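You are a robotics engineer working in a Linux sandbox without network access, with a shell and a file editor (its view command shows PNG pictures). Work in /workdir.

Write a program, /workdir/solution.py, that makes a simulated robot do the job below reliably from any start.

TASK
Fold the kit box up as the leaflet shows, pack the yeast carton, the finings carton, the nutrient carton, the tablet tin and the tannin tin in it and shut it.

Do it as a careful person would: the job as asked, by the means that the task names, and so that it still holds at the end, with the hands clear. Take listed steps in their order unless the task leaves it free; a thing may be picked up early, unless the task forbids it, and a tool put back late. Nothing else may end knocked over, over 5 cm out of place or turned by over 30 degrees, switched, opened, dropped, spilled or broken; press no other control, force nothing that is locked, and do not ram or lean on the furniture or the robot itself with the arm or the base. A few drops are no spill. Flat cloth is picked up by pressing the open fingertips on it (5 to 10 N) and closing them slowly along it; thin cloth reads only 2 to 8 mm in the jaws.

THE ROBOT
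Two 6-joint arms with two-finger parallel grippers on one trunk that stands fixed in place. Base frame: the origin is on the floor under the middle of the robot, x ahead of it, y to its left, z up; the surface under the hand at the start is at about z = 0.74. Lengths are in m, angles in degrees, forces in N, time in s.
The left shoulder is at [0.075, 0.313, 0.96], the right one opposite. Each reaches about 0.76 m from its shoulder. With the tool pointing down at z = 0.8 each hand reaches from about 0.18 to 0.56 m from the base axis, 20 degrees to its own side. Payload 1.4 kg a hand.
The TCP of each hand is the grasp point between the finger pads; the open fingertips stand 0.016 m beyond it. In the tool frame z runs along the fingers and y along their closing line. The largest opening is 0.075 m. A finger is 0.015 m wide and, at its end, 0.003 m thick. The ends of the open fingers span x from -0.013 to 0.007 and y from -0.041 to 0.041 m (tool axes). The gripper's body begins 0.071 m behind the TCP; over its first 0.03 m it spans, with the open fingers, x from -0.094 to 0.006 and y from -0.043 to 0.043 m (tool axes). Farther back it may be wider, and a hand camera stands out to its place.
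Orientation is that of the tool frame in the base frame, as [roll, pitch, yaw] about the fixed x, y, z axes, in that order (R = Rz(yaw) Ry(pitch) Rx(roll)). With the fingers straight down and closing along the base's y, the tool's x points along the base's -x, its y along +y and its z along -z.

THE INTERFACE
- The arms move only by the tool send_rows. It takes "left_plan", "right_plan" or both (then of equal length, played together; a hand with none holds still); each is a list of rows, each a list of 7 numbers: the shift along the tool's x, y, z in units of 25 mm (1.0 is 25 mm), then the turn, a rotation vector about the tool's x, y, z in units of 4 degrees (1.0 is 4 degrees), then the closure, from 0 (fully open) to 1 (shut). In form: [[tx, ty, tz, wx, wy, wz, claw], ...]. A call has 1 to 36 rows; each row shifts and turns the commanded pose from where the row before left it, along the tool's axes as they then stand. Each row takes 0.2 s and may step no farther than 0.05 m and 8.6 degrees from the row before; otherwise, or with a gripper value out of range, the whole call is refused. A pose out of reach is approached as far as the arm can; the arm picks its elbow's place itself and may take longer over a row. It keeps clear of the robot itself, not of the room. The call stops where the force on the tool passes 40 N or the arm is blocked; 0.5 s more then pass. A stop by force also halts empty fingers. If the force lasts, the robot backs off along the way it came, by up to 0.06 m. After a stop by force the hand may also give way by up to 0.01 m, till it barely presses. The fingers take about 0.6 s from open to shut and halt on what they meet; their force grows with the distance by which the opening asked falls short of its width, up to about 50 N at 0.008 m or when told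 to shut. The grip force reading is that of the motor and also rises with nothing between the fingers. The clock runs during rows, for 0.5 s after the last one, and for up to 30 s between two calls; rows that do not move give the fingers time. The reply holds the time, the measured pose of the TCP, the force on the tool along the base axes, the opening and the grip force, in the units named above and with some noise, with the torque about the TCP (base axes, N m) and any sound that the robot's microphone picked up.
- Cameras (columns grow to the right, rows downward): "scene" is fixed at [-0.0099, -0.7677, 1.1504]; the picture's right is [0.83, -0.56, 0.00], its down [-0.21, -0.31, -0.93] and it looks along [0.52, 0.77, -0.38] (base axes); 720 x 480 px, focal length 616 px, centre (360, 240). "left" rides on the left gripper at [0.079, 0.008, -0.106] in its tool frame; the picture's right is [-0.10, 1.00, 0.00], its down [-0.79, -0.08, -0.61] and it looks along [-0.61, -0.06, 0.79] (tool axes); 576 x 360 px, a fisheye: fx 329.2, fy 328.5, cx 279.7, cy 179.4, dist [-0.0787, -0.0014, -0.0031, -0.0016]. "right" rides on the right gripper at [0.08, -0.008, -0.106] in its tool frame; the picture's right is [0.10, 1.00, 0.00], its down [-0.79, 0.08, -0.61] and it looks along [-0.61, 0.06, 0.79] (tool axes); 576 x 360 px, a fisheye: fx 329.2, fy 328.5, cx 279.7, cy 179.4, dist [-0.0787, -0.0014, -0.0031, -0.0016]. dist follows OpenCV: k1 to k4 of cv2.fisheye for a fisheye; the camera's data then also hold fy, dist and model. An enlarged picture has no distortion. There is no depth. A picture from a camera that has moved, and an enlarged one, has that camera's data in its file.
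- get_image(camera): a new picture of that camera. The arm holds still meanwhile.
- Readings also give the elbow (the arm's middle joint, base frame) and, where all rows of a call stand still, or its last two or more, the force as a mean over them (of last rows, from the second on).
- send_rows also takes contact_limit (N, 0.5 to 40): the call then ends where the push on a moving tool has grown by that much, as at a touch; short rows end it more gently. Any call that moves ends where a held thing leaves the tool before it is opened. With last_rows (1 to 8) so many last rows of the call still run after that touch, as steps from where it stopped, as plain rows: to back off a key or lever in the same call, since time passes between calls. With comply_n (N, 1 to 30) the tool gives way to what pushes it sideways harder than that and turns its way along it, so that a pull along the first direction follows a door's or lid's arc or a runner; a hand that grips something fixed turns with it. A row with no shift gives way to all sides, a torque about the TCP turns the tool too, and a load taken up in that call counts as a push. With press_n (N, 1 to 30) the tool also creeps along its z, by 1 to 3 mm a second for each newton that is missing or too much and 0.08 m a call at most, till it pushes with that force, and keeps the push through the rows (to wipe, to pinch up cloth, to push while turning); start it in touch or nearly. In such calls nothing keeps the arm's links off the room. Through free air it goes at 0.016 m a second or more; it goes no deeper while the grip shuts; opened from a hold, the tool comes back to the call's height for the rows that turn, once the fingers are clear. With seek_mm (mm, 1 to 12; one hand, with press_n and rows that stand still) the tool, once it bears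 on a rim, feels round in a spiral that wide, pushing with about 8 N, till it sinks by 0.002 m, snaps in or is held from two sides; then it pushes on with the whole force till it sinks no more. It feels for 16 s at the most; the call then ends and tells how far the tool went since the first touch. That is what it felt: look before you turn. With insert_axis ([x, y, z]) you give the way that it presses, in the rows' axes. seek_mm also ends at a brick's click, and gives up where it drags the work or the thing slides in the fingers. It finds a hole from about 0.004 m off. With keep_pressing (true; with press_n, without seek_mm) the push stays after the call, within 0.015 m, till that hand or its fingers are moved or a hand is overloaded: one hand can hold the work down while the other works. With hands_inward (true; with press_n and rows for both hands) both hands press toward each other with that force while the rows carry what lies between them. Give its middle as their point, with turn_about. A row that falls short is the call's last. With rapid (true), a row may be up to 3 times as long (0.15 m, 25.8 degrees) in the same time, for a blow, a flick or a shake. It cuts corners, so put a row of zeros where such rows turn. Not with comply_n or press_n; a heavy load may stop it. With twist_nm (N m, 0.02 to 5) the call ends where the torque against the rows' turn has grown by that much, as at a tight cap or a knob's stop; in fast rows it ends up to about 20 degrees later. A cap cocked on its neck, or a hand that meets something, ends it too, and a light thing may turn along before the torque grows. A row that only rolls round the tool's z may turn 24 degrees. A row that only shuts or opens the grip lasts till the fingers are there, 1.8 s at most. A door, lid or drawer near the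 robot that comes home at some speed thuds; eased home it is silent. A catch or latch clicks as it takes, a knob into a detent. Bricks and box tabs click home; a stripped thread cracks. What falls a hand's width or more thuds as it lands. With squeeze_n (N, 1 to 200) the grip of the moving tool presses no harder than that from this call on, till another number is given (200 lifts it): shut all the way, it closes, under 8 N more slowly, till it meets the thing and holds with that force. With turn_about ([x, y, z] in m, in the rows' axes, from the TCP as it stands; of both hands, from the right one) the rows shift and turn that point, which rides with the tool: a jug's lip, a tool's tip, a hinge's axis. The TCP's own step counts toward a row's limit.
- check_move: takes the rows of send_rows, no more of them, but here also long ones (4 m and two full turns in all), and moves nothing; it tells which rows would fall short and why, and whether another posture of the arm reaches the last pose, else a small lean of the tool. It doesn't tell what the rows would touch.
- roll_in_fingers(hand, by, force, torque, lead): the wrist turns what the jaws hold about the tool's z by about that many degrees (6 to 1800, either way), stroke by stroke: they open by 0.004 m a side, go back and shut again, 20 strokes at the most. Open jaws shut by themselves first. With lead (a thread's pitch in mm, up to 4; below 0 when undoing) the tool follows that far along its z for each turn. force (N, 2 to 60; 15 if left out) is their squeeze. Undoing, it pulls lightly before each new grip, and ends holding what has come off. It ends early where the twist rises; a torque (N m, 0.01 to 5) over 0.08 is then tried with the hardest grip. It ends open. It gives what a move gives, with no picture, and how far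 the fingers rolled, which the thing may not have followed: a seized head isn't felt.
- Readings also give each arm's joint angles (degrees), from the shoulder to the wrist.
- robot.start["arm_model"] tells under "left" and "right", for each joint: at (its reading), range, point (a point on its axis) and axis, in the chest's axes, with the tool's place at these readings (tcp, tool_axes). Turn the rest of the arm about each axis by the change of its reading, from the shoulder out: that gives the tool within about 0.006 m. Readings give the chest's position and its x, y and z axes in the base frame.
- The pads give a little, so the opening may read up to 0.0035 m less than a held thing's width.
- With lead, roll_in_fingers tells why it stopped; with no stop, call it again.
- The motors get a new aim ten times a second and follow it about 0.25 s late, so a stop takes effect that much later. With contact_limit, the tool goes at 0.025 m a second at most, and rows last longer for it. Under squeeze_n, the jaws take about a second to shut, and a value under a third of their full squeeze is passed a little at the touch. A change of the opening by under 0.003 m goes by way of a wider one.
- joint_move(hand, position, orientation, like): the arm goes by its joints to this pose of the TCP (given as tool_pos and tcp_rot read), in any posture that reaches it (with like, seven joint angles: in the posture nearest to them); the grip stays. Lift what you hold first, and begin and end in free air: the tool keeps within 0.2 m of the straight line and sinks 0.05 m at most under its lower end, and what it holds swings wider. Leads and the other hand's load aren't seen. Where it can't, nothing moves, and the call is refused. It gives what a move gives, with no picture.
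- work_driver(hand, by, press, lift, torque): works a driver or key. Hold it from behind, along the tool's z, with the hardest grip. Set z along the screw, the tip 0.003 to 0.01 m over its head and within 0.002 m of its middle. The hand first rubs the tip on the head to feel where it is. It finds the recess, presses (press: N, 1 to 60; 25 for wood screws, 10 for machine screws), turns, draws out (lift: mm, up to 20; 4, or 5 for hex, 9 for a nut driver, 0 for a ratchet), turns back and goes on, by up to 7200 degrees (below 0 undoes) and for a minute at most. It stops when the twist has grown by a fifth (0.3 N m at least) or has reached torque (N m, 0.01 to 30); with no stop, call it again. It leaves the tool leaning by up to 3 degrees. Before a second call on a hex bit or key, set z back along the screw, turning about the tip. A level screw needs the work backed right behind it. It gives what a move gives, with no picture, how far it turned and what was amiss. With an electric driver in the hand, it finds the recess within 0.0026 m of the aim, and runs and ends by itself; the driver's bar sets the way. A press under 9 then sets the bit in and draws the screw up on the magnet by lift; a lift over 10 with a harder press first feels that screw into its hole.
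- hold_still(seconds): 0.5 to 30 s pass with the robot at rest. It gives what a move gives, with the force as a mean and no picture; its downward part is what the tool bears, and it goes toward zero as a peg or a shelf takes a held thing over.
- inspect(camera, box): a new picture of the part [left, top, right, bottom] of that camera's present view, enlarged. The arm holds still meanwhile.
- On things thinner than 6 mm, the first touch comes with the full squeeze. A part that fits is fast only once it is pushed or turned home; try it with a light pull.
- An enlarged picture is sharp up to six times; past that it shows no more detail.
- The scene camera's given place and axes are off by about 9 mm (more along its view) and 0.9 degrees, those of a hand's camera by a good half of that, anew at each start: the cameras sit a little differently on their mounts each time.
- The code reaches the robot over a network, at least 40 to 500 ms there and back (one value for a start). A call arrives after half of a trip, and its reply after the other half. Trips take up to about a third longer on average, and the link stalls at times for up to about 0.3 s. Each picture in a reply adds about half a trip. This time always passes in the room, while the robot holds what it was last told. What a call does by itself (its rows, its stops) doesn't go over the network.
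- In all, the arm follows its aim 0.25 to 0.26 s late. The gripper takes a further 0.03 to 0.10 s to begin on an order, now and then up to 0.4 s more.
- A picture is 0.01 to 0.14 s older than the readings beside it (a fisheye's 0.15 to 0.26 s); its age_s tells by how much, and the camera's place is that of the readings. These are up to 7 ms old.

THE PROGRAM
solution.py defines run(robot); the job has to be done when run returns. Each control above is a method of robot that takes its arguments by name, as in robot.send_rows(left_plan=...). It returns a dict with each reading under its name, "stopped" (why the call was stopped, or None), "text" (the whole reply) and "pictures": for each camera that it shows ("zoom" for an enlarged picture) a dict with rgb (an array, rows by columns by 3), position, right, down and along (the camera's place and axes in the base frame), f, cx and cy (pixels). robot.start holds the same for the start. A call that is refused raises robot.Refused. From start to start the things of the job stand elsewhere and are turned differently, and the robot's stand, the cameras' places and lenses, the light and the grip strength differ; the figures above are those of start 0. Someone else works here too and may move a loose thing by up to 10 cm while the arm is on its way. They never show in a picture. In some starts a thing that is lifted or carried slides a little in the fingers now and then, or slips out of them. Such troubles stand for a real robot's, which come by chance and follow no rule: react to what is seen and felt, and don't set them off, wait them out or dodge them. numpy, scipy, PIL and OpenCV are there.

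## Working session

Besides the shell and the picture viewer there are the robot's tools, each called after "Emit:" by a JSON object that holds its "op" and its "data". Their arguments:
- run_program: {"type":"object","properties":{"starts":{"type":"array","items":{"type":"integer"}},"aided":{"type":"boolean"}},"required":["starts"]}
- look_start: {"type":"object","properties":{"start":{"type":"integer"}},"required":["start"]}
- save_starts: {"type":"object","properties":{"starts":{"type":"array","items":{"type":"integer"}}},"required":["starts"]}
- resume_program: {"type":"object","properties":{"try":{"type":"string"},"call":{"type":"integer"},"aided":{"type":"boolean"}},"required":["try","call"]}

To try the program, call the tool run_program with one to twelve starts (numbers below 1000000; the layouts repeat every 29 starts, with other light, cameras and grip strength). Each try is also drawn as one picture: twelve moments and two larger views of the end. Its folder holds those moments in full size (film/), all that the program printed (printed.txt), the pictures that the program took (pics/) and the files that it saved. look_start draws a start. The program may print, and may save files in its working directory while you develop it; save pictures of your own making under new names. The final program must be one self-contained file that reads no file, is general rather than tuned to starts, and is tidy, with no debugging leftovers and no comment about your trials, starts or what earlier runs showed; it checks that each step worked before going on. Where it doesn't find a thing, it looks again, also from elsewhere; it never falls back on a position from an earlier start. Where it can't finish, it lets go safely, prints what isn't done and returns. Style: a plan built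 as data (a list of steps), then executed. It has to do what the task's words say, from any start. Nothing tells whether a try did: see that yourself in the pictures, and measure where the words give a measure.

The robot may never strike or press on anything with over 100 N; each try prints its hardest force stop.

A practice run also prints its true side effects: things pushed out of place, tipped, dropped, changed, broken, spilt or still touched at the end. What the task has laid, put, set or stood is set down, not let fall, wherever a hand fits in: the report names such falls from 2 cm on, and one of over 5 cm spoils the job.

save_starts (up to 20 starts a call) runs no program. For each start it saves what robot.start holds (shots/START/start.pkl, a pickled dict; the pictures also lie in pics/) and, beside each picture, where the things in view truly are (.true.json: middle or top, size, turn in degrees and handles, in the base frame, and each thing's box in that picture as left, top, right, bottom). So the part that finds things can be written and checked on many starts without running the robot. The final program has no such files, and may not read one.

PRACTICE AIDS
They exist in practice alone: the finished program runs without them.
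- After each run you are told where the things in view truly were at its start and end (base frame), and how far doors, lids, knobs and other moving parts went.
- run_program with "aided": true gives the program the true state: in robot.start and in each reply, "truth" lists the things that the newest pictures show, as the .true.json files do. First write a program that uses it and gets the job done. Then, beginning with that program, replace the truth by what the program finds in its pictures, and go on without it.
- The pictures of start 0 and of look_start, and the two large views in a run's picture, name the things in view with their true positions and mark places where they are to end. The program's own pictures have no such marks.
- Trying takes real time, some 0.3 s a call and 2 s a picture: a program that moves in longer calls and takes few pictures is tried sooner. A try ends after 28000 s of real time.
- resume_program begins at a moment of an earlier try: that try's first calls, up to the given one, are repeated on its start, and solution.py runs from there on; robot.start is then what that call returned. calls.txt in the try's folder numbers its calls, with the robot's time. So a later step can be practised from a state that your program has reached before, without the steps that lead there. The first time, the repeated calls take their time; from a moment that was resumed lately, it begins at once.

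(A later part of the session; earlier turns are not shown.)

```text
truly, at the end (base frame, m): kit box middle [0.348, -0.102, 0.741], turned -176.0 degrees; kit box right back ear middle [0.279, -0.185, 0.766], turned to 89.4 degrees (shut 90.0, open 0.0); kit box back wall middle [0.354, -0.184, 0.766], turned to 87.6 degrees (shut 90.0, open 0.0); kit box left back ear middle [0.427, -0.175, 0.766], turned to 90.3 degrees (shut 90.0, open 0.0); kit box lid middle [0.349, -0.109, 0.787], turned to 94.8 degrees (shut 90.0, open 0.0); kit box right lid wing middle [0.253, -0.112, 0.768], turned to 93.2 degrees (shut 90.0, open 0.0)
truly, parts that move: kit box front wall turns from 90 (shut) to 0 (open) degrees: -0 at the start, -0.2 to 90.5 on the way, 89.4 at the end; kit box wall top turns from 90 (shut) to 0 (open) degrees: -0 at the start, -0 to 118.4 on the way, 91.5 at the end; kit box inner wall turns from 90 (shut) to 0 (open) degrees: -0 at the start, -3.5 to 109.8 on the way, 87.9 at the end; kit box right front ear turns from 90 (shut) to 0 (open) degrees: -0 at the start, -19 to 134.7 on the way, 89.6 at the end; kit box right side turns from 90 (shut) to 0 (open) degrees: 0 at the start, 0 to 144.5 on the way, 89.7 at the end; kit box left front ear turns from 90 (shut) to 0 (open) degrees: -0 at the start, -10.2 to 141.1 on the way, 89.6 at the end; kit box left side turns from 90 (shut) to 0 (open) degrees: 0 at the start, 0 to 140.8 on the way, 89.7 at the end; kit box back wall turns from 90 (shut) to 0 (open) degrees: -0 at the start, -1.1 to 90.6 on the way, 87.6 at the end
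blank True 3 [ 408. -314.] 200 (408, -305, 741, -162.0, 0)
room 59 edge 0.205 [(array([0.6, 0.1]), -10), (array([ 0.6, -0.3]), 7)]
  STOP 87 row 7 (right hand): the arm was blocked (hand on something outside)
  STOP 88 row 9 (right hand): the arm was blocked
GROSS 464 roll_front [-1.  1. -1.] {'front': -9, 'top': 91}
  STOP 714 row 5 (right hand): the force on the tool passed its limit at 40 N 
GROSS 975 shut_lid [ 1.  3. -1.] {'flap': -21, 'back ear+': -8, 'wing+': -11, 'back ear-': -18}
0:59 1:152 2:179 3:205 4:221 5:236 6:245 7:254 8:294 9:370 10:508 11:523 12:538 13:585 14:639 15:679 16:730 17:730 18:772 19:799 20:825 21:885 22:910 23:914 24:975
real 2464 cpu 220 clock 2408.4

start 50: the program ran to its end; ended at 2810 s after 1127 calls; force stops 1, the hardest at 44 N; side effects: kit box lid is still touched; picture: runs/087_start50/film.png
truly, at the start (base frame, m): kit box middle [0.427, -0.21, 0.741], turned 175.0 degrees; yeast carton middle [0.526, 0.257, 0.754], turned -9.0 degrees; kit box inside top [0.427, -0.212, 0.743], turned 175.0 degrees; finings carton middle [0.556, 0.179, 0.755], turned -9.0 degrees; nutrient carton middle [0.503, 0.115, 0.755], turned -9.0 degrees; tablet tin middle [0.619, 0.242, 0.755], turned -9.0 degrees; tannin tin middle [0.596, 0.1, 0.755], turned -9.0 degrees; kit box right front ear middle [0.312, -0.092, 0.741], turned to -0.0 degrees (shut 90.0, open 0.0); kit box right side middle [0.302, -0.199, 0.741], turned to -0.0 degrees (shut 90.0, open 0.0); kit box front wall middle [0.437, -0.105, 0.741], turned to -0.0 degrees (shut 90.0, open 0.0); kit box wall top middle [0.44, -0.077, 0.741], turned to -0.0 degrees (shut 90.0, open 0.0); kit box inner wall middle [0.442, -0.05, 0.741], turned to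 -0.0 degrees (shut 90.0, open 0.0); kit box right back ear middle [0.292, -0.304, 0.741], turned to 0.0 degrees (shut 90.0, open 0.0); kit box back wall middle [0.418, -0.316, 0.741], turned to -0.0 degrees (shut 90.0, open 0.0); goods tray middle [0.556, 0.179, 0.746], turned -9.0 degrees; kit box left front ear middle [0.563, -0.115, 0.741], turned to -0.0 degrees (shut 90.0, open 0.0)
truly, at the end (base frame, m): kit box middle [0.385, -0.033, 0.741], turned 175.0 degrees; yeast carton middle [0.341, -0.004, 0.753], turned -4.0 degrees; kit box inside top [0.385, -0.035, 0.743], turned 175.0 degrees; finings carton middle [0.422, -0.01, 0.754], turned -5.0 degrees; kit box lid middle [0.38, -0.092, 0.8], turned to 125.7 degrees (shut 90.0, open 0.0); kit box lid flap middle [0.387, -0.008, 0.847], turned to -1.4 degrees (shut 90.0, open 0.0); kit box wall top middle [0.392, 0.045, 0.791], turned to 83.1 degrees (shut 90.0, open 0.0); kit box back wall middle [0.376, -0.137, 0.752], turned to 25.3 degrees (shut 90.0, open 0.0); kit box right lid wing middle [0.287, -0.072, 0.785], turned to 99.2 degrees (shut 90.0, open 0.0); kit box inner wall middle [0.392, 0.041, 0.767], turned to 96.0 degrees (shut 90.0, open 0.0); kit box front wall middle [0.392, 0.048, 0.766], turned to 89.4 degrees (shut 90.0, open 0.0); kit box left lid wing middle [0.474, -0.089, 0.785], turned to 99.3 degrees (shut 90.0, open 0.0); kit box right back ear middle [0.283, -0.075, 0.766], turned to 171.8 degrees (shut 90.0, open 0.0); kit box left back ear middle [0.478, -0.093, 0.766], turned to 171.7 degrees (shut 90.0, open 0.0); kit box right front ear middle [0.32, 0.051, 0.767], turned to 89.6 degrees (shut 90.0, open 0.0); kit box right side middle [0.283, -0.024, 0.766], turned to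 88.8 degrees (shut 90.0, open 0.0)
truly, parts that move: kit box right front ear turns from 90 (shut) to 0 (open) degrees: -0 at the start, -6.8 to 143.6 on the way, 89.6 at the end; kit box right side turns from 90 (shut) to 0 (open) degrees: -0 at the start, -0 to 137.3 on the way, 88.8 at the end; kit box front wall turns from 90 (shut) to 0 (open) degrees: -0 at the start, -0.2 to 92.7 on the way, 89.4 at the end; kit box wall top turns from 90 (shut) to 0 (open) degrees: -0 at the start, -0.3 to 96.3 on the way, 83.1 at the end; kit box inner wall turns from 90 (shut) to 0 (open) degrees: -0 at the start, -0.5 to 111.5 on the way, 96 at the end; kit box right back ear turns from 90 (shut) to 0 (open) degrees: 0 at the start, -6.7 to 172 on the way, 171.8 at the end; kit box back wall turns from 90 (shut) to 0 (open) degrees: -0 at the start, -1.2 to 40.2 on the way, 25.3 at the end; kit box left front ear turns from 90 (shut) to 0 (open) degrees: -0 at the start, -14.4 to 143.3 on the way, 89.9 at the end
blank True 3 [ 426. -200.] 180 (427, -210, 741, 175.0, 0)
room 58 edge 0.239 [(array([0.6, 0.2]), -10), (array([ 0.7, -0.2]), -3)]
  STOP 85 row 7 (right hand): the arm was blocked
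  STOP 87 row 9 (right hand): the arm was blocked (hand on something outside)
  STOP 88 row 10 (right hand): the arm was blocked
GROSS 680 raise_back [-1.  4.  0.] {'back': -11, 'lid': 9, 'flap': 66, 'back ear-': 16}
GROSS 708 raise_back [1. 2. 1.] {'back': 34, 'lid': -86, 'flap': 113, 'wing+': -17, 'wing-': 20}
GROSS 879 arrange [2. 0. 0.] {'back': 24, 'lid': -37, 'flap': 114, 'wing-': -5}
GROSS 903 lower_lid [-1. -3.  0.] {'flap': 6, 'back ear+': -74, 'wing+': 5, 'back ear-': -99, 'wing-': -11}
GROSS 930 shut_lid [0. 2. 0.] {'flap': 98, 'wing-': -10}
GROSS 949 lower_lid [-0.  2.  0.] {'back': 9, 'lid': -7, 'flap': 134, 'back ear+': -70, 'wing+': -12, 'back ear-': -73, 'wing-': -12}
GROSS 973 lead_flap [-2. -3. -0.] {'flap': 127, 'back ear+': -50, 'wing+': -9, 'back ear-': -64, 'wing-': -17}
  STOP 981 row 2 (left hand): the force on the tool passed its limit at 44 N 
GROSS 1001 lead_flap [-2. -7.  0.] {'back': 56, 'lid': -50, 'flap': 82, 'back ear+': -96, 'wing+': -13, 'back ear-': -64, 'wing-': -31}
GROSS 1075 lower_lid [-0.  0.  1.] {'back': 64, 'lid': -61, 'flap': 132, 'back ear+': -68, 'back ear-': -67, 'wing-': 7}
GROSS 1124 lower_lid [-1.  2.  0.] {'back ear+': -70, 'wing+': -17, 'back ear-': -84}
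f.lead_flap(lid, work):
       ~~~~~~~~~~~~~~^^^^^^^^^^^
  File "solution.py", line 2428, in lead_flap
    mover.trim(arm, 0.002)
    ~~~~~~~~~~^^^^^^^^^^^^
  File "solution.py", line 724, in trim
    self.send({arm: [(aim, arm.asked)] * 2})
    ~~~~~~~~~^^^^^^^^^^^^^^^^^^^^^^^^^^^^^^^
  File "solution.py", line 644, in send
    reply = self.play(steps[:36], **options)
  File "solution.py", line 628, in play
    reply = self.reply = self.robot.send_rows(**{arm.side + '_plan': [arm.row(*step[arm]) for step in steps] for arm in steps[0]}, **options)
                         ~~~~~~~~~~~~~~~~~~~~^^^^^^^^^^^^^^^^^^^^^^^^^^^^^^^^^^^^^^^^^^^^^^^^^^^^^^^^^^^^^^^^^^^^^^^^^^^^^^^^^^^^^^^^^^^^^^^^
  File "solution.py", line 2992, in g
    if time.time()-self.t0>3250: raise RuntimeError('REAL TIME CAP')
                                 ^^^^^^^^^^^^^^^^^^^^^^^^^^^^^^^^^^^
RuntimeError: REAL TIME CAP

0:58 1:167 2:182 3:197 4:211 5:227 6:236 7:245 8:303 9:326 10:401 11:401 12:415 13:495 14:542 15:583 16:709 17:709 18:733 19:754 20:785 21:821 22:843 23:857
real 3250 cpu 460 clock 2809.7

start 54: the program ran to its end; ended at 2474 s after 965 calls; force stops 2, the hardest at 40 N; side effects: none; picture: runs/087_start54/film.png
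truly, at the start (base frame, m): kit box middle [0.481, -0.011, 0.741], turned 158.0 degrees; yeast carton middle [0.562, 0.227, 0.754], turned 166.0 degrees; kit box inside top [0.481, -0.012, 0.743], turned 158.0 degrees; finings carton middle [0.54, 0.308, 0.755], turned 166.0 degrees; nutrient carton middle [0.598, 0.367, 0.755], turned 166.0 degrees; tablet tin middle [0.471, 0.251, 0.755], turned 166.0 degrees; tannin tin middle [0.507, 0.39, 0.755], turned 166.0 degrees; kit box right back ear middle [0.325, -0.063, 0.741], turned to 0.0 degrees (shut 90.0, open 0.0); kit box right side middle [0.364, 0.036, 0.741], turned to 0.0 degrees (shut 90.0, open 0.0); kit box right lid wing middle [0.296, -0.164, 0.741], turned to 0.0 degrees (shut 90.0, open 0.0); kit box back wall middle [0.442, -0.109, 0.741], turned to -0.0 degrees (shut 90.0, open 0.0); kit box right front ear middle [0.404, 0.136, 0.741], turned to -0.0 degrees (shut 90.0, open 0.0); kit box lid middle [0.405, -0.203, 0.741], turned to 0.0 degrees (shut 90.0, open 0.0); kit box front wall middle [0.52, 0.088, 0.741], turned to -0.0 degrees (shut 90.0, open 0.0); kit box wall top middle [0.531, 0.114, 0.741], turned to -0.0 degrees (shut 90.0, open 0.0); kit box lid flap middle [0.37, -0.293, 0.741], turned to 0.0 degrees (shut 90.0, open 0.0)
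truly, at the end (base frame, m): kit box middle [0.423, -0.008, 0.741], turned 166.0 degrees; kit box inside top [0.422, -0.009, 0.743], turned 166.0 degrees; tablet tin middle [0.357, -0.025, 0.754], turned -155.0 degrees; goods tray middle [0.54, 0.308, 0.746], turned 166.0 degrees
truly, parts that move: kit box right back ear turns from 90 (shut) to 0 (open) degrees: 0 at the start, -16.9 to 172 on the way, 89.7 at the end; kit box right side turns from 90 (shut) to 0 (open) degrees: 0 at the start, 0 to 144.1 on the way, 89.7 at the end; kit box right lid wing turns from 90 (shut) to 0 (open) degrees: 0 at the start, 0 to 165.7 on the way, 92.1 at the end; kit box back wall turns from 90 (shut) to 0 (open) degrees: -0 at the start, -0.7 to 90.6 on the way, 87.7 at the end; kit box right front ear turns from 90 (shut) to 0 (open) degrees: -0 at the start, -16.6 to 129.8 on the way, 89.6 at the end; kit box lid turns from 90 (shut) to 0 (open) degrees: 0 at the start, -1 to 94.9 on the way, 94.9 at the end; kit box front wall turns from 90 (shut) to 0 (open) degrees: -0 at the start, -0.2 to 90.5 on the way, 89.4 at the end; kit box wall top turns from 90 (shut) to 0 (open) degrees: -0 at the start, -0 to 97.1 on the way, 89.4 at the end
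blank True 3 [480. -32.] 160 (481, -11, 741, 158.0, 0)
room 58 edge 0.255 [(array([0.6, 0.3]), -14), (array([ 0.7, -0.1]), -9)]
  STOP 113 row 7 (right hand): the arm was blocked (hand on something outside)
  STOP 114 row 9 (right hand): the arm was blocked
  STOP 201 row 7 (right hand): the force on the tool passed its limit at 40 N 
  STOP 363 row 2 (left hand): the force on the tool passed its limit at 40 N 
GROSS 952 shut_lid [-1. -6. -0.] {'back': 9, 'lid': -9, 'flap': -20, 'wing+': 22}
GROSS 964 shut_lid [-0. -4.  0.] {'back': 6, 'lid': -7, 'wing+': 24, 'side-': 4}
0:58 1:252 2:279 3:307 4:322 5:337 6:347 7:357 8:400 9:435 10:503 11:517 12:533 13:621 14:670 15:706 16:756 17:756 18:796 19:816 20:839 21:862 22:887 23:892 24:964
real 2686 cpu 330 clock 2474.0

start 55: the program ran to its end; ended at 2568 s after 1118 calls; force stops 1, the hardest at 40 N; side effects: none; picture: runs/087_start55/film.png
truly, at the start (base frame, m): kit box middle [0.459, -0.222, 0.741], turned -166.0 degrees; yeast carton middle [0.504, 0.048, 0.754], turned 179.0 degrees; kit box inside top [0.46, -0.224, 0.743], turned -166.0 degrees; finings carton middle [0.464, 0.12, 0.755], turned 179.0 degrees; nutrient carton middle [0.508, 0.191, 0.755], turned 179.0 degrees; tablet tin middle [0.41, 0.049, 0.755], turned 179.0 degrees; tannin tin middle [0.414, 0.193, 0.755], turned 179.0 degrees; kit box right front ear middle [0.311, -0.148, 0.741], turned to -0.0 degrees (shut 90.0, open 0.0); goods tray middle [0.464, 0.12, 0.746], turned 179.0 degrees; kit box right side middle [0.337, -0.252, 0.741], turned to 0.0 degrees (shut 90.0, open 0.0); kit box front wall middle [0.434, -0.119, 0.741], turned to -0.0 degrees (shut 90.0, open 0.0); kit box wall top middle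 [0.427, -0.092, 0.741], turned to -0.0 degrees (shut 90.0, open 0.0); kit box inner wall middle [0.42, -0.065, 0.741], turned to -0.0 degrees (shut 90.0, open 0.0); kit box right back ear middle [0.362, -0.355, 0.741], turned to 0.0 degrees (shut 90.0, open 0.0); kit box left front ear middle [0.556, -0.087, 0.741], turned to -0.0 degrees (shut 90.0, open 0.0); kit box back wall middle [0.485, -0.325, 0.741], turned to -0.0 degrees (shut 90.0, open 0.0)
truly, at the end (base frame, m): kit box middle [0.4, -0.155, 0.741], turned 176.0 degrees; kit box inside top [0.4, -0.156, 0.743], turned 176.0 degrees; kit box back wall middle [0.394, -0.237, 0.766], turned to 87.8 degrees (shut 90.0, open 0.0); kit box left back ear middle [0.468, -0.238, 0.766], turned to 89.9 degrees (shut 90.0, open 0.0); kit box lid middle [0.399, -0.161, 0.787], turned to 94.6 degrees (shut 90.0, open 0.0); kit box right lid wing middle [0.303, -0.153, 0.768], turned to 90.5 degrees (shut 90.0, open 0.0); kit box right side middle [0.298, -0.148, 0.766], turned to 89.7 degrees (shut 90.0, open 0.0); kit box left lid wing middle [0.497, -0.166, 0.768], turned to 87.9 degrees (shut 90.0, open 0.0); kit box left side middle [0.501, -0.161, 0.766], turned to 89.7 degrees (shut 90.0, open 0.0)
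truly, parts that move: kit box right front ear turns from 90 (shut) to 0 (open) degrees: -0 at the start, -11.2 to 150.7 on the way, 89.6 at the end; kit box right side turns from 90 (shut) to 0 (open) degrees: 0 at the start, 0 to 140 on the way, 89.7 at the end; kit box front wall turns from 90 (shut) to 0 (open) degrees: -0 at the start, -0.1 to 91.8 on the way, 89.4 at the end; kit box wall top turns from 90 (shut) to 0 (open) degrees: -0 at the start, -0.4 to 97.5 on the way, 86.6 at the end; kit box inner wall turns from 90 (shut) to 0 (open) degrees: -0 at the start, -0 to 110.3 on the way, 92.6 at the end; kit box right back ear turns from 90 (shut) to 0 (open) degrees: 0 at the start, -11.2 to 172 on the way, 89.9 at the end; kit box left front ear turns from 90 (shut) to 0 (open) degrees: -0 at the start, -9.6 to 137.3 on the way, 89.6 at the end; kit box back wall turns from 90 (shut) to 0 (open) degrees: -0 at the start, -1.2 to 90.6 on the way, 87.8 at the end
blank True 3 [ 480. -194.] 192 (459, -222, 741, -166.0, 0)
room 57 edge 0.252 [(array([0.5, 0.1]), -2), (array([ 0.7, -0.3]), 7)]
  STOP 238 row 8 (right hand): the arm was blocked (hand on something outside)
  STOP 449 row 3 (left hand): the force on the tool passed its limit at 40 N 
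  STOP 738 row 7 (right hand): the arm was blocked (hand on something outside)
  STOP 777 row 8 (right hand): the arm was blocked (hand on something outside)
0:57 1:246 2:261 3:289 4:317 5:332 6:341 7:341 8:429 9:488 10:571 11:585 12:600 13:691 14:797 15:838 16:888 17:888 18:933 19:957 20:999 21:1024 22:1050 23:1056 24:1117
real 2750 cpu 284 clock 2568.4

start 56: the program ran to its end; ended at 3096 s after 1159 calls; force stops 0; side effects: none; picture: runs/087_start56/film.png
truly, at the start (base frame, m): kit box middle [0.308, -0.128, 0.741], turned 19.0 degrees; yeast carton middle [0.438, 0.364, 0.754], turned -94.0 degrees; kit box inside top [0.308, -0.126, 0.743], turned 19.0 degrees; finings carton middle [0.363, 0.327, 0.755], turned -94.0 degrees; nutrient carton middle [0.294, 0.373, 0.755], turned -94.0 degrees; tablet tin middle [0.431, 0.27, 0.755], turned -94.0 degrees; tannin tin middle [0.288, 0.28, 0.755], turned -94.0 degrees; goods tray middle [0.363, 0.327, 0.746], turned -94.0 degrees; kit box lid middle [0.242, 0.069, 0.741], turned to -0.0 degrees (shut 90.0, open 0.0); kit box back wall middle [0.274, -0.027, 0.741], turned to -0.0 degrees (shut 90.0, open 0.0); kit box right lid wing middle [0.35, 0.109, 0.741], turned to 0.0 degrees (shut 90.0, open 0.0); kit box right back ear middle [0.394, 0.013, 0.741], turned to 0.0 degrees (shut 90.0, open 0.0); kit box left lid wing middle [0.131, 0.034, 0.741], turned to 0.0 degrees (shut 90.0, open 0.0); kit box left back ear middle [0.155, -0.068, 0.741], turned to 0.0 degrees (shut 90.0, open 0.0); kit box lid flap middle [0.211, 0.16, 0.741], turned to 0.0 degrees (shut 90.0, open 0.0); kit box right side middle [0.428, -0.087, 0.741], turned to 0.0 degrees (shut 90.0, open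 0.0)
truly, at the end (base frame, m): kit box middle [0.31, -0.093, 0.741], turned 15.0 degrees; kit box inside top [0.31, -0.091, 0.743], turned 15.0 degrees; tannin tin middle [0.254, -0.074, 0.754], turned -172.0 degrees; goods tray middle [0.363, 0.327, 0.746], turned -94.0 degrees; kit box left front ear middle [0.261, -0.187, 0.766], turned to 89.6 degrees (shut 90.0, open 0.0); kit box wall top middle [0.331, -0.169, 0.791], turned to 77.0 degrees (shut 90.0, open 0.0); kit box front wall middle [0.332, -0.172, 0.766], turned to 89.6 degrees (shut 90.0, open 0.0); kit box inner wall middle [0.33, -0.165, 0.768], turned to 101.9 degrees (shut 90.0, open 0.0); kit box lid flap middle [0.329, -0.161, 0.764], turned to 84.9 degrees (shut 90.0, open 0.0); kit box right front ear middle [0.401, -0.15, 0.766], turned to 89.6 degrees (shut 90.0, open 0.0); kit box left side middle [0.212, -0.119, 0.766], turned to 89.7 degrees (shut 90.0, open 0.0); kit box left lid wing middle [0.217, -0.113, 0.768], turned to 94.1 degrees (shut 90.0, open 0.0)
truly, parts that move: kit box lid turns from 90 (shut) to 0 (open) degrees: -0 at the start, -0.8 to 94.8 on the way, 94.8 at the end; kit box back wall turns from 90 (shut) to 0 (open) degrees: -0 at the start, -0.6 to 90.7 on the way, 87.6 at the end; kit box right lid wing turns from 90 (shut) to 0 (open) degrees: 0 at the start, 0 to 166.4 on the way, 94.6 at the end; kit box right back ear turns from 90 (shut) to 0 (open) degrees: 0 at the start, -7.1 to 172 on the way, 90.1 at the end; kit box left lid wing turns from 90 (shut) to 0 (open) degrees: 0 at the start, 0 to 165.7 on the way, 94.1 at the end; kit box left back ear turns from 90 (shut) to 0 (open) degrees: 0 at the start, -6.6 to 172 on the way, 90.1 at the end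; kit box lid flap turns from 90 (shut) to 0 (open) degrees: 0 at the start, 0 to 114.2 on the way, 84.9 at the end; kit box right side turns from 90 (shut) to 0 (open) degrees: 0 at the start, 0 to 139.5 on the way, 89.7 at the end
blank True 3 [ 294. -128.] 20 (308, -128, 741, 19.0, 0)
room 58 edge 0.084 [(array([0.4, 0.3]), 82), (array([ 0.6, -0.2]), 11)]
  STOP 321 row 9 (left hand): the arm was blocked (hand on something outside)
  STOP 330 row 9 (left hand): the arm was blocked (hand on something outside)
  STOP 338 row 9 (left hand): the arm was blocked (hand on something outside)
GROSS 1146 shut_lid [0. 2. 0.] {'back': 4, 'lid': -6, 'wing+': -24, 'back ear-': -11, 'wing-': -9}
GROSS 1158 shut_lid [-0.  4.  0.] {'back': 6, 'lid': -7, 'flap': -14, 'side+': 6, 'wing+': -37, 'back ear-': -5, 'wing-': -4}
0:58 1:181 2:196 3:211 4:238 5:253 6:263 7:272 8:304 9:513 10:700 11:726 12:741 13:805 14:881 15:920 16:954 17:954 18:993 19:1013 20:1036 21:1067 22:1092 23:1096 24:1158
real 3121 cpu 285 clock 3095.8

start 57: the program ran to its end; ended at 2244 s after 913 calls; force stops 0; side effects: none; picture: runs/087_start57/film.png
truly, at the start (base frame, m): kit box middle [0.349, -0.145, 0.741], turned 151.0 degrees; yeast carton middle [0.449, 0.166, 0.754], turned 61.0 degrees; kit box inside top [0.348, -0.146, 0.743], turned 151.0 degrees; finings carton middle [0.533, 0.168, 0.755], turned 61.0 degrees; nutrient carton middle [0.576, 0.097, 0.755], turned 61.0 degrees; tablet tin middle [0.495, 0.249, 0.755], turned 61.0 degrees; tannin tin middle [0.621, 0.179, 0.755], turned 61.0 degrees; kit box right side middle [0.238, -0.084, 0.741], turned to 0.0 degrees (shut 90.0, open 0.0); kit box front wall middle [0.4, -0.051, 0.741], turned to -0.0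 degrees (shut 90.0, open 0.0); kit box right front ear middle [0.29, 0.01, 0.741], turned to 0.0 degrees (shut 90.0, open 0.0); kit box wall top middle [0.413, -0.027, 0.741], turned to -0.0 degrees (shut 90.0, open 0.0); kit box back wall middle [0.298, -0.238, 0.741], turned to -0.0 degrees (shut 90.0, open 0.0); kit box right back ear middle [0.188, -0.177, 0.741], turned to 0.0 degrees (shut 90.0, open 0.0); kit box inner wall middle [0.426, -0.003, 0.741], turned to -0.0 degrees (shut 90.0, open 0.0); kit box left side middle [0.46, -0.205, 0.741], turned to 0.0 degrees (shut 90.0, open 0.0); kit box left front ear middle [0.511, -0.11, 0.741], turned to -0.0 degrees (shut 90.0, open 0.0)
truly, at the end (base frame, m): kit box middle [0.345, -0.037, 0.741], turned 170.0 degrees; kit box back wall middle [0.331, -0.118, 0.766], turned to 87.6 degrees (shut 90.0, open 0.0); kit box left back ear middle [0.404, -0.127, 0.765], turned to 89.5 degrees (shut 90.0, open 0.0); kit box right back ear middle [0.26, -0.102, 0.765], turned to 89.5 degrees (shut 90.0, open 0.0)
truly, parts that move: kit box right side turns from 90 (shut) to 0 (open) degrees: 0 at the start, 0 to 141.2 on the way, 91.4 at the end; kit box front wall turns from 90 (shut) to 0 (open) degrees: -0 at the start, -0.3 to 90.6 on the way, 89.5 at the end; kit box right front ear turns from 90 (shut) to 0 (open) degrees: 0 at the start, -10.6 to 130.3 on the way, 89.6 at the end; kit box wall top turns from 90 (shut) to 0 (open) degrees: -0 at the start, -0 to 108.9 on the way, 94.1 at the end; kit box back wall turns from 90 (shut) to 0 (open) degrees: -0 at the start, -1.2 to 90.5 on the way, 87.6 at the end; kit box right back ear turns from 90 (shut) to 0 (open) degrees: 0 at the start, -10.9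 to 150.5 on the way, 89.5 at the end; kit box inner wall turns from 90 (shut) to 0 (open) degrees: -0 at the start, -1.5 to 111.1 on the way, 85 at the end; kit box left side turns from 90 (shut) to 0 (open) degrees: 0 at the start, 0 to 143.5 on the way, 91.4 at the end
blank True 3 [ 342. -128.] 152 (349, -145, 741, 151.0, 0)
room 60 edge 0.072 [(array([0.5, 0.2]), 58), (array([ 0.6, -0.2]), 9)]
GROSS 667 raise_back [1. 2. 0.] {'back': -21, 'lid': -16, 'flap': 9}
GROSS 912 shut_lid [ 2. -4. -1.] {'lid': -4, 'flap': 5, 'wing+': 24, 'side-': 4, 'wing-': 5}
0:60 1:193 2:208 3:237 4:251 5:267 6:276 7:285 8:311 9:347 10:425 11:439 12:455 13:516 14:578 15:616 16:668 17:668 18:709 19:730 20:751 21:778 22:803 23:805 24:912
real 2376 cpu 258 clock 2243.9

start 63: the program ran to its end; ended at 2129 s after 913 calls; force stops 0; side effects: kit nutrient was dropped, not set down; nutrient carton was let fall 7 cm into its place; picture: runs/087_start63/film.png
truly, at the start (base frame, m): kit box middle [0.402, -0.283, 0.741], turned 177.0 degrees; yeast carton middle [0.449, 0.094, 0.754], turned -105.0 degrees; kit box inside top [0.402, -0.285, 0.743], turned 177.0 degrees; finings carton middle [0.369, 0.073, 0.755], turned -105.0 degrees; nutrient carton middle [0.311, 0.132, 0.755], turned -105.0 degrees; tablet tin middle [0.425, 0.004, 0.755], turned -105.0 degrees; tannin tin middle [0.286, 0.042, 0.755], turned -105.0 degrees; kit box right front ear middle [0.283, -0.168, 0.741], turned to -0.0 degrees (shut 90.0, open 0.0); kit box front wall middle [0.408, -0.177, 0.741], turned to -0.0 degrees (shut 90.0, open 0.0); kit box right side middle [0.276, -0.275, 0.741], turned to 0.0 degrees (shut 90.0, open 0.0); kit box wall top middle [0.41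, -0.149, 0.741], turned to -0.0 degrees (shut 90.0, open 0.0); kit box inner wall middle [0.412, -0.122, 0.741], turned to -0.0 degrees (shut 90.0, open 0.0); kit box right back ear middle [0.27, -0.381, 0.741], turned to 0.0 degrees (shut 90.0, open 0.0); kit box back wall middle [0.396, -0.389, 0.741], turned to -0.0 degrees (shut 90.0, open 0.0); kit box left front ear middle [0.534, -0.183, 0.741], turned to -0.0 degrees (shut 90.0, open 0.0); kit box left side middle [0.528, -0.29, 0.741], turned to 0.0 degrees (shut 90.0, open 0.0)
truly, at the end (base frame, m): kit box middle [0.431, -0.205, 0.741], turned 167.0 degrees; yeast carton middle [0.389, -0.169, 0.753], turned 166.0 degrees; kit box inside top [0.431, -0.206, 0.743], turned 167.0 degrees; finings carton middle [0.47, -0.186, 0.754], turned 167.0 degrees; nutrient carton middle [0.389, 0.061, 0.755], turned -137.0 degrees; tablet tin middle [0.427, 0.002, 0.755], turned -106.0 degrees; tannin tin middle [0.289, 0.041, 0.755], turned -106.0 degrees; kit box lid flap middle [0.378, -0.438, 0.888], turned to 47.5 degrees (shut 90.0, open 0.0); kit box right lid wing middle [0.299, -0.349, 0.836], turned to 91.9 degrees (shut 90.0, open 0.0); kit box lid middle [0.391, -0.38, 0.82], turned to 1.9 degrees (shut 90.0, open 0.0); kit box left lid wing middle [0.488, -0.392, 0.836], turned to 90.6 degrees (shut 90.0, open 0.0); kit box back wall middle [0.409, -0.303, 0.756], turned to 37.4 degrees (shut 90.0, open 0.0); kit box right back ear middle [0.342, -0.262, 0.767], turned to 94.0 degrees (shut 90.0, open 0.0); kit box left back ear middle [0.487, -0.296, 0.767], turned to 93.8 degrees (shut 90.0, open 0.0); kit box right side middle [0.332, -0.182, 0.766], turned to 88.7 degrees (shut 90.0, open 0.0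); kit box left side middle [0.531, -0.227, 0.766], turned to 88.7 degrees (shut 90.0, open 0.0)
truly, parts that move: kit box right front ear turns from 90 (shut) to 0 (open) degrees: -0 at the start, -7.6 to 138.2 on the way, 89.6 at the end; kit box front wall turns from 90 (shut) to 0 (open) degrees: -0 at the start, -0.2 to 91 on the way, 89.5 at the end; kit box right side turns from 90 (shut) to 0 (open) degrees: 0 at the start, 0 to 139.8 on the way, 88.7 at the end; kit box wall top turns from 90 (shut) to 0 (open) degrees: -0 at the start, -0.5 to 97.8 on the way, 80.1 at the end; kit box inner wall turns from 90 (shut) to 0 (open) degrees: -0 at the start, -0 to 111.2 on the way, 98.9 at the end; kit box right back ear turns from 90 (shut) to 0 (open) degrees: 0 at the start, -7.8 to 172 on the way, 94 at the end; kit box back wall turns from 90 (shut) to 0 (open) degrees: -0 at the start, -1.7 to 90.7 on the way, 37.4 at the end; kit box left front ear turns from 90 (shut) to 0 (open) degrees: -0 at the start, -6.8 to 147 on the way, 89.6 at the end
blank True 3 [ 384. -296.] 180 (402, -283, 741, 177.0, 0)
room 57 edge 0.241 [(array([0.4, 0.1]), 78), (array([ 0.7, -0.3]), 17)]
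  STOP 68 row 4 (right hand): the arm was blocked (hand on something outside)
  STOP 117 row 8 (right hand): the arm was blocked (hand on something outside)
  STOP 368 row 5 (left hand): the arm was blocked (hand on something outside)
  STOP 393 row 7 (left hand): the arm was blocked (hand on something outside)
  STOP 418 row 5 (left hand): the arm was blocked (hand on something outside)
  STOP 469 row 6 (left hand): the arm was blocked (hand on something outside)
  STOP 472 row 6 (left hand): the arm was blocked (hand on something outside)
  STOP 678 row 7 (right hand): the arm was blocked
  STOP 680 row 7 (right hand): the arm was blocked
  STOP 681 row 9 (right hand): the arm was blocked
FAILED 20 pack the nutrient carton ['nutrient carton'] {'box': (431, -205, 741, 167.0, 0), 'front ear+': 89.6, 'front': 89.5, 'side+': 88.7, 'top': 80.1, 'inner': 98.9, 'back ear+': 94.0, 'back': 37.4, 'front ear-': 89.6, 'side-': 88.7, 'lid': 1.9, 'back ear-': 93.8, 'wing+': 91.9, 'flap': 47.5, 'wing-': 90.6}
0:57 1:172 2:200 3:230 4:247 5:264 6:273 7:282 8:358 9:433 10:514 11:529 12:555 13:650 14:713 15:755 16:793 17:793 18:818 19:847 20:910
real 2208 cpu 190 clock 2128.7

start 66: the program ran to its end; ended at 2472 s after 998 calls; force stops 3, the hardest at 40 N; side effects: none; picture: runs/087_start66/film.png
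truly, at the start (base frame, m): kit box middle [0.346, -0.168, 0.741], turned 177.0 degrees; yeast carton middle [0.406, 0.272, 0.754], turned 48.0 degrees; kit box inside top [0.346, -0.17, 0.743], turned 177.0 degrees; finings carton middle [0.488, 0.255, 0.755], turned 48.0 degrees; nutrient carton middle [0.513, 0.176, 0.755], turned 48.0 degrees; tablet tin middle [0.469, 0.342, 0.755], turned 48.0 degrees; tannin tin middle [0.576, 0.246, 0.755], turned 48.0 degrees; kit box right front ear middle [0.227, -0.053, 0.741], turned to -0.0 degrees (shut 90.0, open 0.0); kit box inner wall middle [0.356, -0.007, 0.741], turned to -0.0 degrees (shut 90.0, open 0.0); kit box wall top middle [0.354, -0.034, 0.741], turned to -0.0 degrees (shut 90.0, open 0.0); kit box front wall middle [0.353, -0.062, 0.741], turned to -0.0 degrees (shut 90.0, open 0.0); kit box right side middle [0.22, -0.161, 0.741], turned to 0.0 degrees (shut 90.0, open 0.0); kit box left front ear middle [0.479, -0.068, 0.741], turned to -0.0 degrees (shut 90.0, open 0.0); kit box right back ear middle [0.214, -0.266, 0.741], turned to 0.0 degrees (shut 90.0, open 0.0); kit box left side middle [0.472, -0.176, 0.741], turned to 0.0 degrees (shut 90.0, open 0.0); kit box back wall middle [0.34, -0.274, 0.741], turned to -0.0 degrees (shut 90.0, open 0.0)
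truly, at the end (base frame, m): kit box middle [0.359, -0.085, 0.741], turned -167.0 degrees; kit box inside top [0.359, -0.086, 0.743], turned -167.0 degrees; goods tray middle [0.488, 0.255, 0.746], turned 48.0 degrees; kit box right back ear middle [0.304, -0.177, 0.766], turned to 89.7 degrees (shut 90.0, open 0.0); kit box back wall middle [0.377, -0.165, 0.766], turned to 87.6 degrees (shut 90.0, open 0.0); kit box right lid wing middle [0.267, -0.11, 0.768], turned to 93.7 degrees (shut 90.0, open 0.0); kit box right side middle [0.26, -0.107, 0.766], turned to 89.7 degrees (shut 90.0, open 0.0)
truly, parts that move: kit box right front ear turns from 90 (shut) to 0 (open) degrees: -0 at the start, -7.8 to 129.2 on the way, 89.6 at the end; kit box inner wall turns from 90 (shut) to 0 (open) degrees: -0 at the start, -0 to 110.5 on the way, 92.5 at the end; kit box wall top turns from 90 (shut) to 0 (open) degrees: -0 at the start, -0.2 to 99.9 on the way, 86.7 at the end; kit box front wall turns from 90 (shut) to 0 (open) degrees: -0 at the start, -0.2 to 90.5 on the way, 89.4 at the end; kit box right side turns from 90 (shut) to 0 (open) degrees: 0 at the start, 0 to 138.8 on the way, 89.7 at the end; kit box left front ear turns from 90 (shut) to 0 (open) degrees: -0 at the start, -12 to 138.9 on the way, 89.6 at the end; kit box right back ear turns from 90 (shut) to 0 (open) degrees: 0 at the start, -7.8 to 172 on the way, 89.7 at the end; kit box left side turns from 90 (shut) to 0 (open) degrees: 0 at the start, 0 to 141.9 on the way, 89.7 at the end
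blank True 3 [ 330. -182.] 180 (346, -168, 741, 177.0, 0)
room 57 edge 0.17 [(array([0.5, 0.3]), 50), (array([ 0.6, -0.2]), -3)]
  STOP 340 row 8 (right hand): the force on the tool passed its limit at 40 N 
  STOP 415 row 4 (left hand): the force on the tool passed its limit at 40 N 
  STOP 560 row 1 (right hand): the force on the tool passed its limit at 40 N 
  STOP 661 row 6 (right hand): the arm was blocked
  STOP 663 row 8 (right hand): the arm was blocked
  STOP 664 row 9 (right hand): the arm was blocked
GROSS 955 lower_lid [-0.  4.  1.] {'lid': 5, 'back ear+': -23, 'back ear-': -19}
0:57 1:195 2:226 3:254 4:269 5:326 6:336 7:345 8:389 9:434 10:512 11:526 12:554 13:620 14:695 15:754 16:790 17:790 18:816 19:842 20:868 21:891 22:930 23:932 24:997
real 2629 cpu 281 clock 2472.3

start 68: the program ran to its end; ended at 3240 s after 1215 calls; force stops 1, the hardest at 40 N; side effects: none; picture: runs/087_start68/film.png
truly, at the start (base frame, m): kit box middle [0.277, -0.329, 0.741], turned 4.0 degrees; yeast carton middle [0.431, 0.064, 0.754], turned 167.0 degrees; kit box inside top [0.277, -0.327, 0.743], turned 4.0 degrees; finings carton middle [0.406, 0.144, 0.755], turned 167.0 degrees; nutrient carton middle [0.463, 0.204, 0.755], turned 167.0 degrees; tablet tin middle [0.339, 0.085, 0.755], turned 167.0 degrees; tannin tin middle [0.371, 0.225, 0.755], turned 167.0 degrees; kit box right back ear middle [0.396, -0.216, 0.741], turned to 0.0 degrees (shut 90.0, open 0.0); kit box right lid wing middle [0.38, -0.112, 0.741], turned to 0.0 degrees (shut 90.0, open 0.0); goods tray middle [0.406, 0.144, 0.746], turned 167.0 degrees; kit box back wall middle [0.271, -0.223, 0.741], turned to -0.0 degrees (shut 90.0, open 0.0); kit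 box lid middle [0.264, -0.122, 0.741], turned to 0.0 degrees (shut 90.0, open 0.0); kit box lid flap middle [0.258, -0.026, 0.741], turned to 0.0 degrees (shut 90.0, open 0.0); kit box right side middle [0.403, -0.321, 0.741], turned to 0.0 degrees (shut 90.0, open 0.0); kit box left lid wing middle [0.148, -0.126, 0.741], turned to 0.0 degrees (shut 90.0, open 0.0); kit box left back ear middle [0.145, -0.232, 0.741], turned to 0.0 degrees (shut 90.0, open 0.0)
truly, at the end (base frame, m): kit box middle [0.34, -0.21, 0.741], turned 5.0 degrees; kit box inside top [0.34, -0.209, 0.743], turned 5.0 degrees; tannin tin middle [0.286, -0.179, 0.754], turned 69.0 degrees; kit box wall top middle [0.347, -0.289, 0.791], turned to 84.2 degrees (shut 90.0, open 0.0); kit box left front ear middle [0.275, -0.294, 0.766], turned to 89.6 degrees (shut 90.0, open 0.0); kit box front wall middle [0.347, -0.292, 0.766], turned to 89.4 degrees (shut 90.0, open 0.0); kit box inner wall middle [0.346, -0.285, 0.767], turned to 94.9 degrees (shut 90.0, open 0.0); kit box lid flap middle [0.346, -0.28, 0.764], turned to 84.9 degrees (shut 90.0, open 0.0); kit box right front ear middle [0.418, -0.283, 0.765], turned to 89.6 degrees (shut 90.0, open 0.0); kit box left side middle [0.239, -0.218, 0.766], turned to 89.7 degrees (shut 90.0, open 0.0); kit box left lid wing middle [0.245, -0.213, 0.768], turned to 93.9 degrees (shut 90.0, open 0.0); kit box lid middle [0.34, -0.203, 0.787], turned to 94.9 degrees (shut 90.0, open 0.0); kit box leaflet middle [0.594, -0.337, 0.873], turned -93.0 degrees; kit box right side middle [0.441, -0.202, 0.766], turned to 91.3 degrees (shut 90.0, open 0.0); kit box right lid wing middle [0.436, -0.198, 0.768], turned to 91.8 degrees (shut 90.0,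 open 0.0); goods tray middle [0.406, 0.147, 0.746], turned 168.0 degrees
truly, parts that move: kit box right back ear turns from 90 (shut) to 0 (open) degrees: 0 at the start, -8.6 to 172 on the way, 89.9 at the end; kit box right lid wing turns from 90 (shut) to 0 (open) degrees: 0 at the start, 0 to 162.3 on the way, 91.8 at the end; kit box back wall turns from 90 (shut) to 0 (open) degrees: -0 at the start, -0.8 to 90.6 on the way, 87.6 at the end; kit box lid turns from 90 (shut) to 0 (open) degrees: 0 at the start, -0.7 to 94.9 on the way, 94.9 at the end; kit box lid flap turns from 90 (shut) to 0 (open) degrees: 0 at the start, 0 to 116.9 on the way, 84.9 at the end; kit box right side turns from 90 (shut) to 0 (open) degrees: 0 at the start, 0 to 140.3 on the way, 91.3 at the end; kit box left lid wing turns from 90 (shut) to 0 (open) degrees: 0 at the start, 0 to 168.8 on the way, 93.9 at the end; kit box left back ear turns from 90 (shut) to 0 (open) degrees: 0 at the start, -20.7 to 172 on the way, 89.7 at the end
blank True 3 [ 276. -344.] 4 (277, -329, 741, 4.0, 0)
room 60 edge 0.104 [(array([0.4, 0.1]), -14), (array([ 0.5, -0.3]), -3)]
  STOP 315 row 9 (left hand): the arm was blocked (hand on something outside)
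  STOP 326 row 9 (left hand): the arm was blocked (hand on something outside)
  STOP 350 row 9 (left hand): the arm was blocked (hand on something outside)
  STOP 877 row 2 (right hand): the force on the tool passed its limit at 40 N 
0:71 1:299 2:370 3:397 4:437 5:463 6:473 7:494 8:536 9:571 10:638 11:673 12:702 13:757 14:831 15:901 16:947 17:960 18:1014 19:1048 20:1085 21:1121 22:1160 23:1162 24:1214
real 3210 cpu 313 clock 3240.2

start 82: the program ran to its end; ended at 2349 s after 986 calls; force stops 0; side effects: kit tannin was dropped, not set down; tannin tin was let fall 7 cm into its place; picture: runs/087_start82/film.png
truly, at the start (base frame, m): kit box middle [0.317, -0.347, 0.741], turned 5.0 degrees; yeast carton middle [0.394, 0.055, 0.754], turned 99.0 degrees; kit box inside top [0.317, -0.345, 0.743], turned 5.0 degrees; finings carton middle [0.458, 0.108, 0.755], turned 99.0 degrees; nutrient carton middle [0.536, 0.079, 0.755], turned 99.0 degrees; tablet tin middle [0.378, 0.148, 0.755], turned 99.0 degrees; tannin tin middle [0.52, 0.172, 0.755], turned 99.0 degrees; kit box lid middle [0.301, -0.14, 0.741], turned to 0.0 degrees (shut 90.0, open 0.0); kit box back wall middle [0.309, -0.241, 0.741], turned to -0.0 degrees (shut 90.0, open 0.0); kit box right lid wing middle [0.416, -0.128, 0.741], turned to 0.0 degrees (shut 90.0, open 0.0); kit box right back ear middle [0.434, -0.231, 0.741], turned to 0.0 degrees (shut 90.0, open 0.0); kit box lid flap middle [0.293, -0.044, 0.741], turned to 0.0 degrees (shut 90.0, open 0.0); kit box left lid wing middle [0.185, -0.146, 0.741], turned to 0.0 degrees (shut 90.0, open 0.0); kit box right side middle [0.443, -0.336, 0.741], turned to 0.0 degrees (shut 90.0, open 0.0);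 kit box left back ear middle [0.183, -0.251, 0.741], turned to 0.0 degrees (shut 90.0, open 0.0); kit box left side middle [0.191, -0.357, 0.741], turned to 0.0 degrees (shut 90.0, open 0.0)
truly, at the end (base frame, m): kit box middle [0.296, -0.676, 0.741], turned -24.0 degrees; yeast carton middle [0.325, -0.722, 0.753], turned -25.0 degrees; kit box inside top [0.297, -0.674, 0.743], turned -24.0 degrees; finings carton middle [0.248, -0.682, 0.754], turned -24.0 degrees; nutrient carton middle [0.311, -0.65, 0.754], turned -23.0 degrees; tablet tin middle [0.443, -0.354, 0.751], turned 33.0 degrees; tannin tin middle [0.208, -0.259, 0.76], turned 15.0 degrees; kit box left back ear middle [0.26, -0.575, 0.767], turned to 93.6 degrees (shut 90.0, open 0.0); kit box left lid wing middle [0.295, -0.446, 0.768], turned to 93.8 degrees (shut 90.0, open 0.0); kit box back wall middle [0.34, -0.579, 0.742], turned to 2.1 degrees (shut 90.0, open 0.0); kit box lid middle [0.381, -0.487, 0.749], turned to 2.3 degrees (shut 90.0, open 0.0); kit box left side middle [0.203, -0.634, 0.766], turned to 88.7 degrees (shut 90.0, open 0.0); kit box right back ear middle [0.394, -0.636, 0.765], turned to 94.0 degrees (shut 90.0, open 0.0); kit box lid flap middle [0.417, -0.409, 0.773], turned to 57.2 degrees (shut 90.0, open 0.0); kit box right lid wing middle [0.47, -0.525, 0.768], turned to 92.2 degrees (shut 90.0, open 0.0); kit box wall top middle [0.264, -0.747, 0.791], turned to 79.4 degrees (shut 90.0, open 0.0)
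truly, parts that move: kit box lid turns from 90 (shut) to 0 (open) degrees: 0 at the start, -0.6 to 21.5 on the way, 2.3 at the end; kit box back wall turns from 90 (shut) to 0 (open) degrees: -0 at the start, -1.1 to 90.7 on the way, 2.1 at the end; kit box right lid wing turns from 90 (shut) to 0 (open) degrees: 0 at the start, -0.1 to 163.6 on the way, 92.2 at the end; kit box right back ear turns from 90 (shut) to 0 (open) degrees: 0 at the start, -15.6 to 172 on the way, 94 at the end; kit box lid flap turns from 90 (shut) to 0 (open) degrees: 0 at the start, 0 to 109.3 on the way, 57.2 at the end; kit box left lid wing turns from 90 (shut) to 0 (open) degrees: 0 at the start, 0 to 168.4 on the way, 93.8 at the end; kit box right side turns from 90 (shut) to 0 (open) degrees: 0 at the start, 0 to 143.3 on the way, 91.5 at the end; kit box left back ear turns from 90 (shut) to 0 (open) degrees: 0 at the start, -5.6 to 172 on the way, 93.6 at the end
blank True 3 [ 300. -338.] 4 (317, -347, 741, 5.0, 0)
room 57 edge 0.145 [(array([0.5, 0.1]), -82), (array([ 0.6, -0.3]), 9)]
  STOP 355 row 9 (left hand): the arm was blocked
GROSS 928 arrange [-27. 388.  22.] {'back': 81, 'lid': 5, 'flap': -28, 'side+': 28, 'side-': -8}
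FAILED 23 see that all is in the box [] {'box': (296, -676, 741, -24.0, 0), 'lid': 2.3, 'back': 2.1, 'wing+': 92.2, 'back ear+': 94.0, 'flap': 57.2, 'wing-': 93.8, 'side+': 91.5, 'back ear-': 93.6, 'side-': 88.7, 'front': 89.5, 'front ear+': 89.6, 'top': 79.4, 'inner': 99.7, 'front ear-': 89.6}
0:68 1:166 2:194 3:218 4:246 5:275 6:285 7:294 8:339 9:399 10:477 11:503 12:529 13:620 14:690 15:727 16:777 17:791 18:816 19:853 20:876 21:906 22:952 23:985
real 2474 cpu 249 clock 2349.1
```

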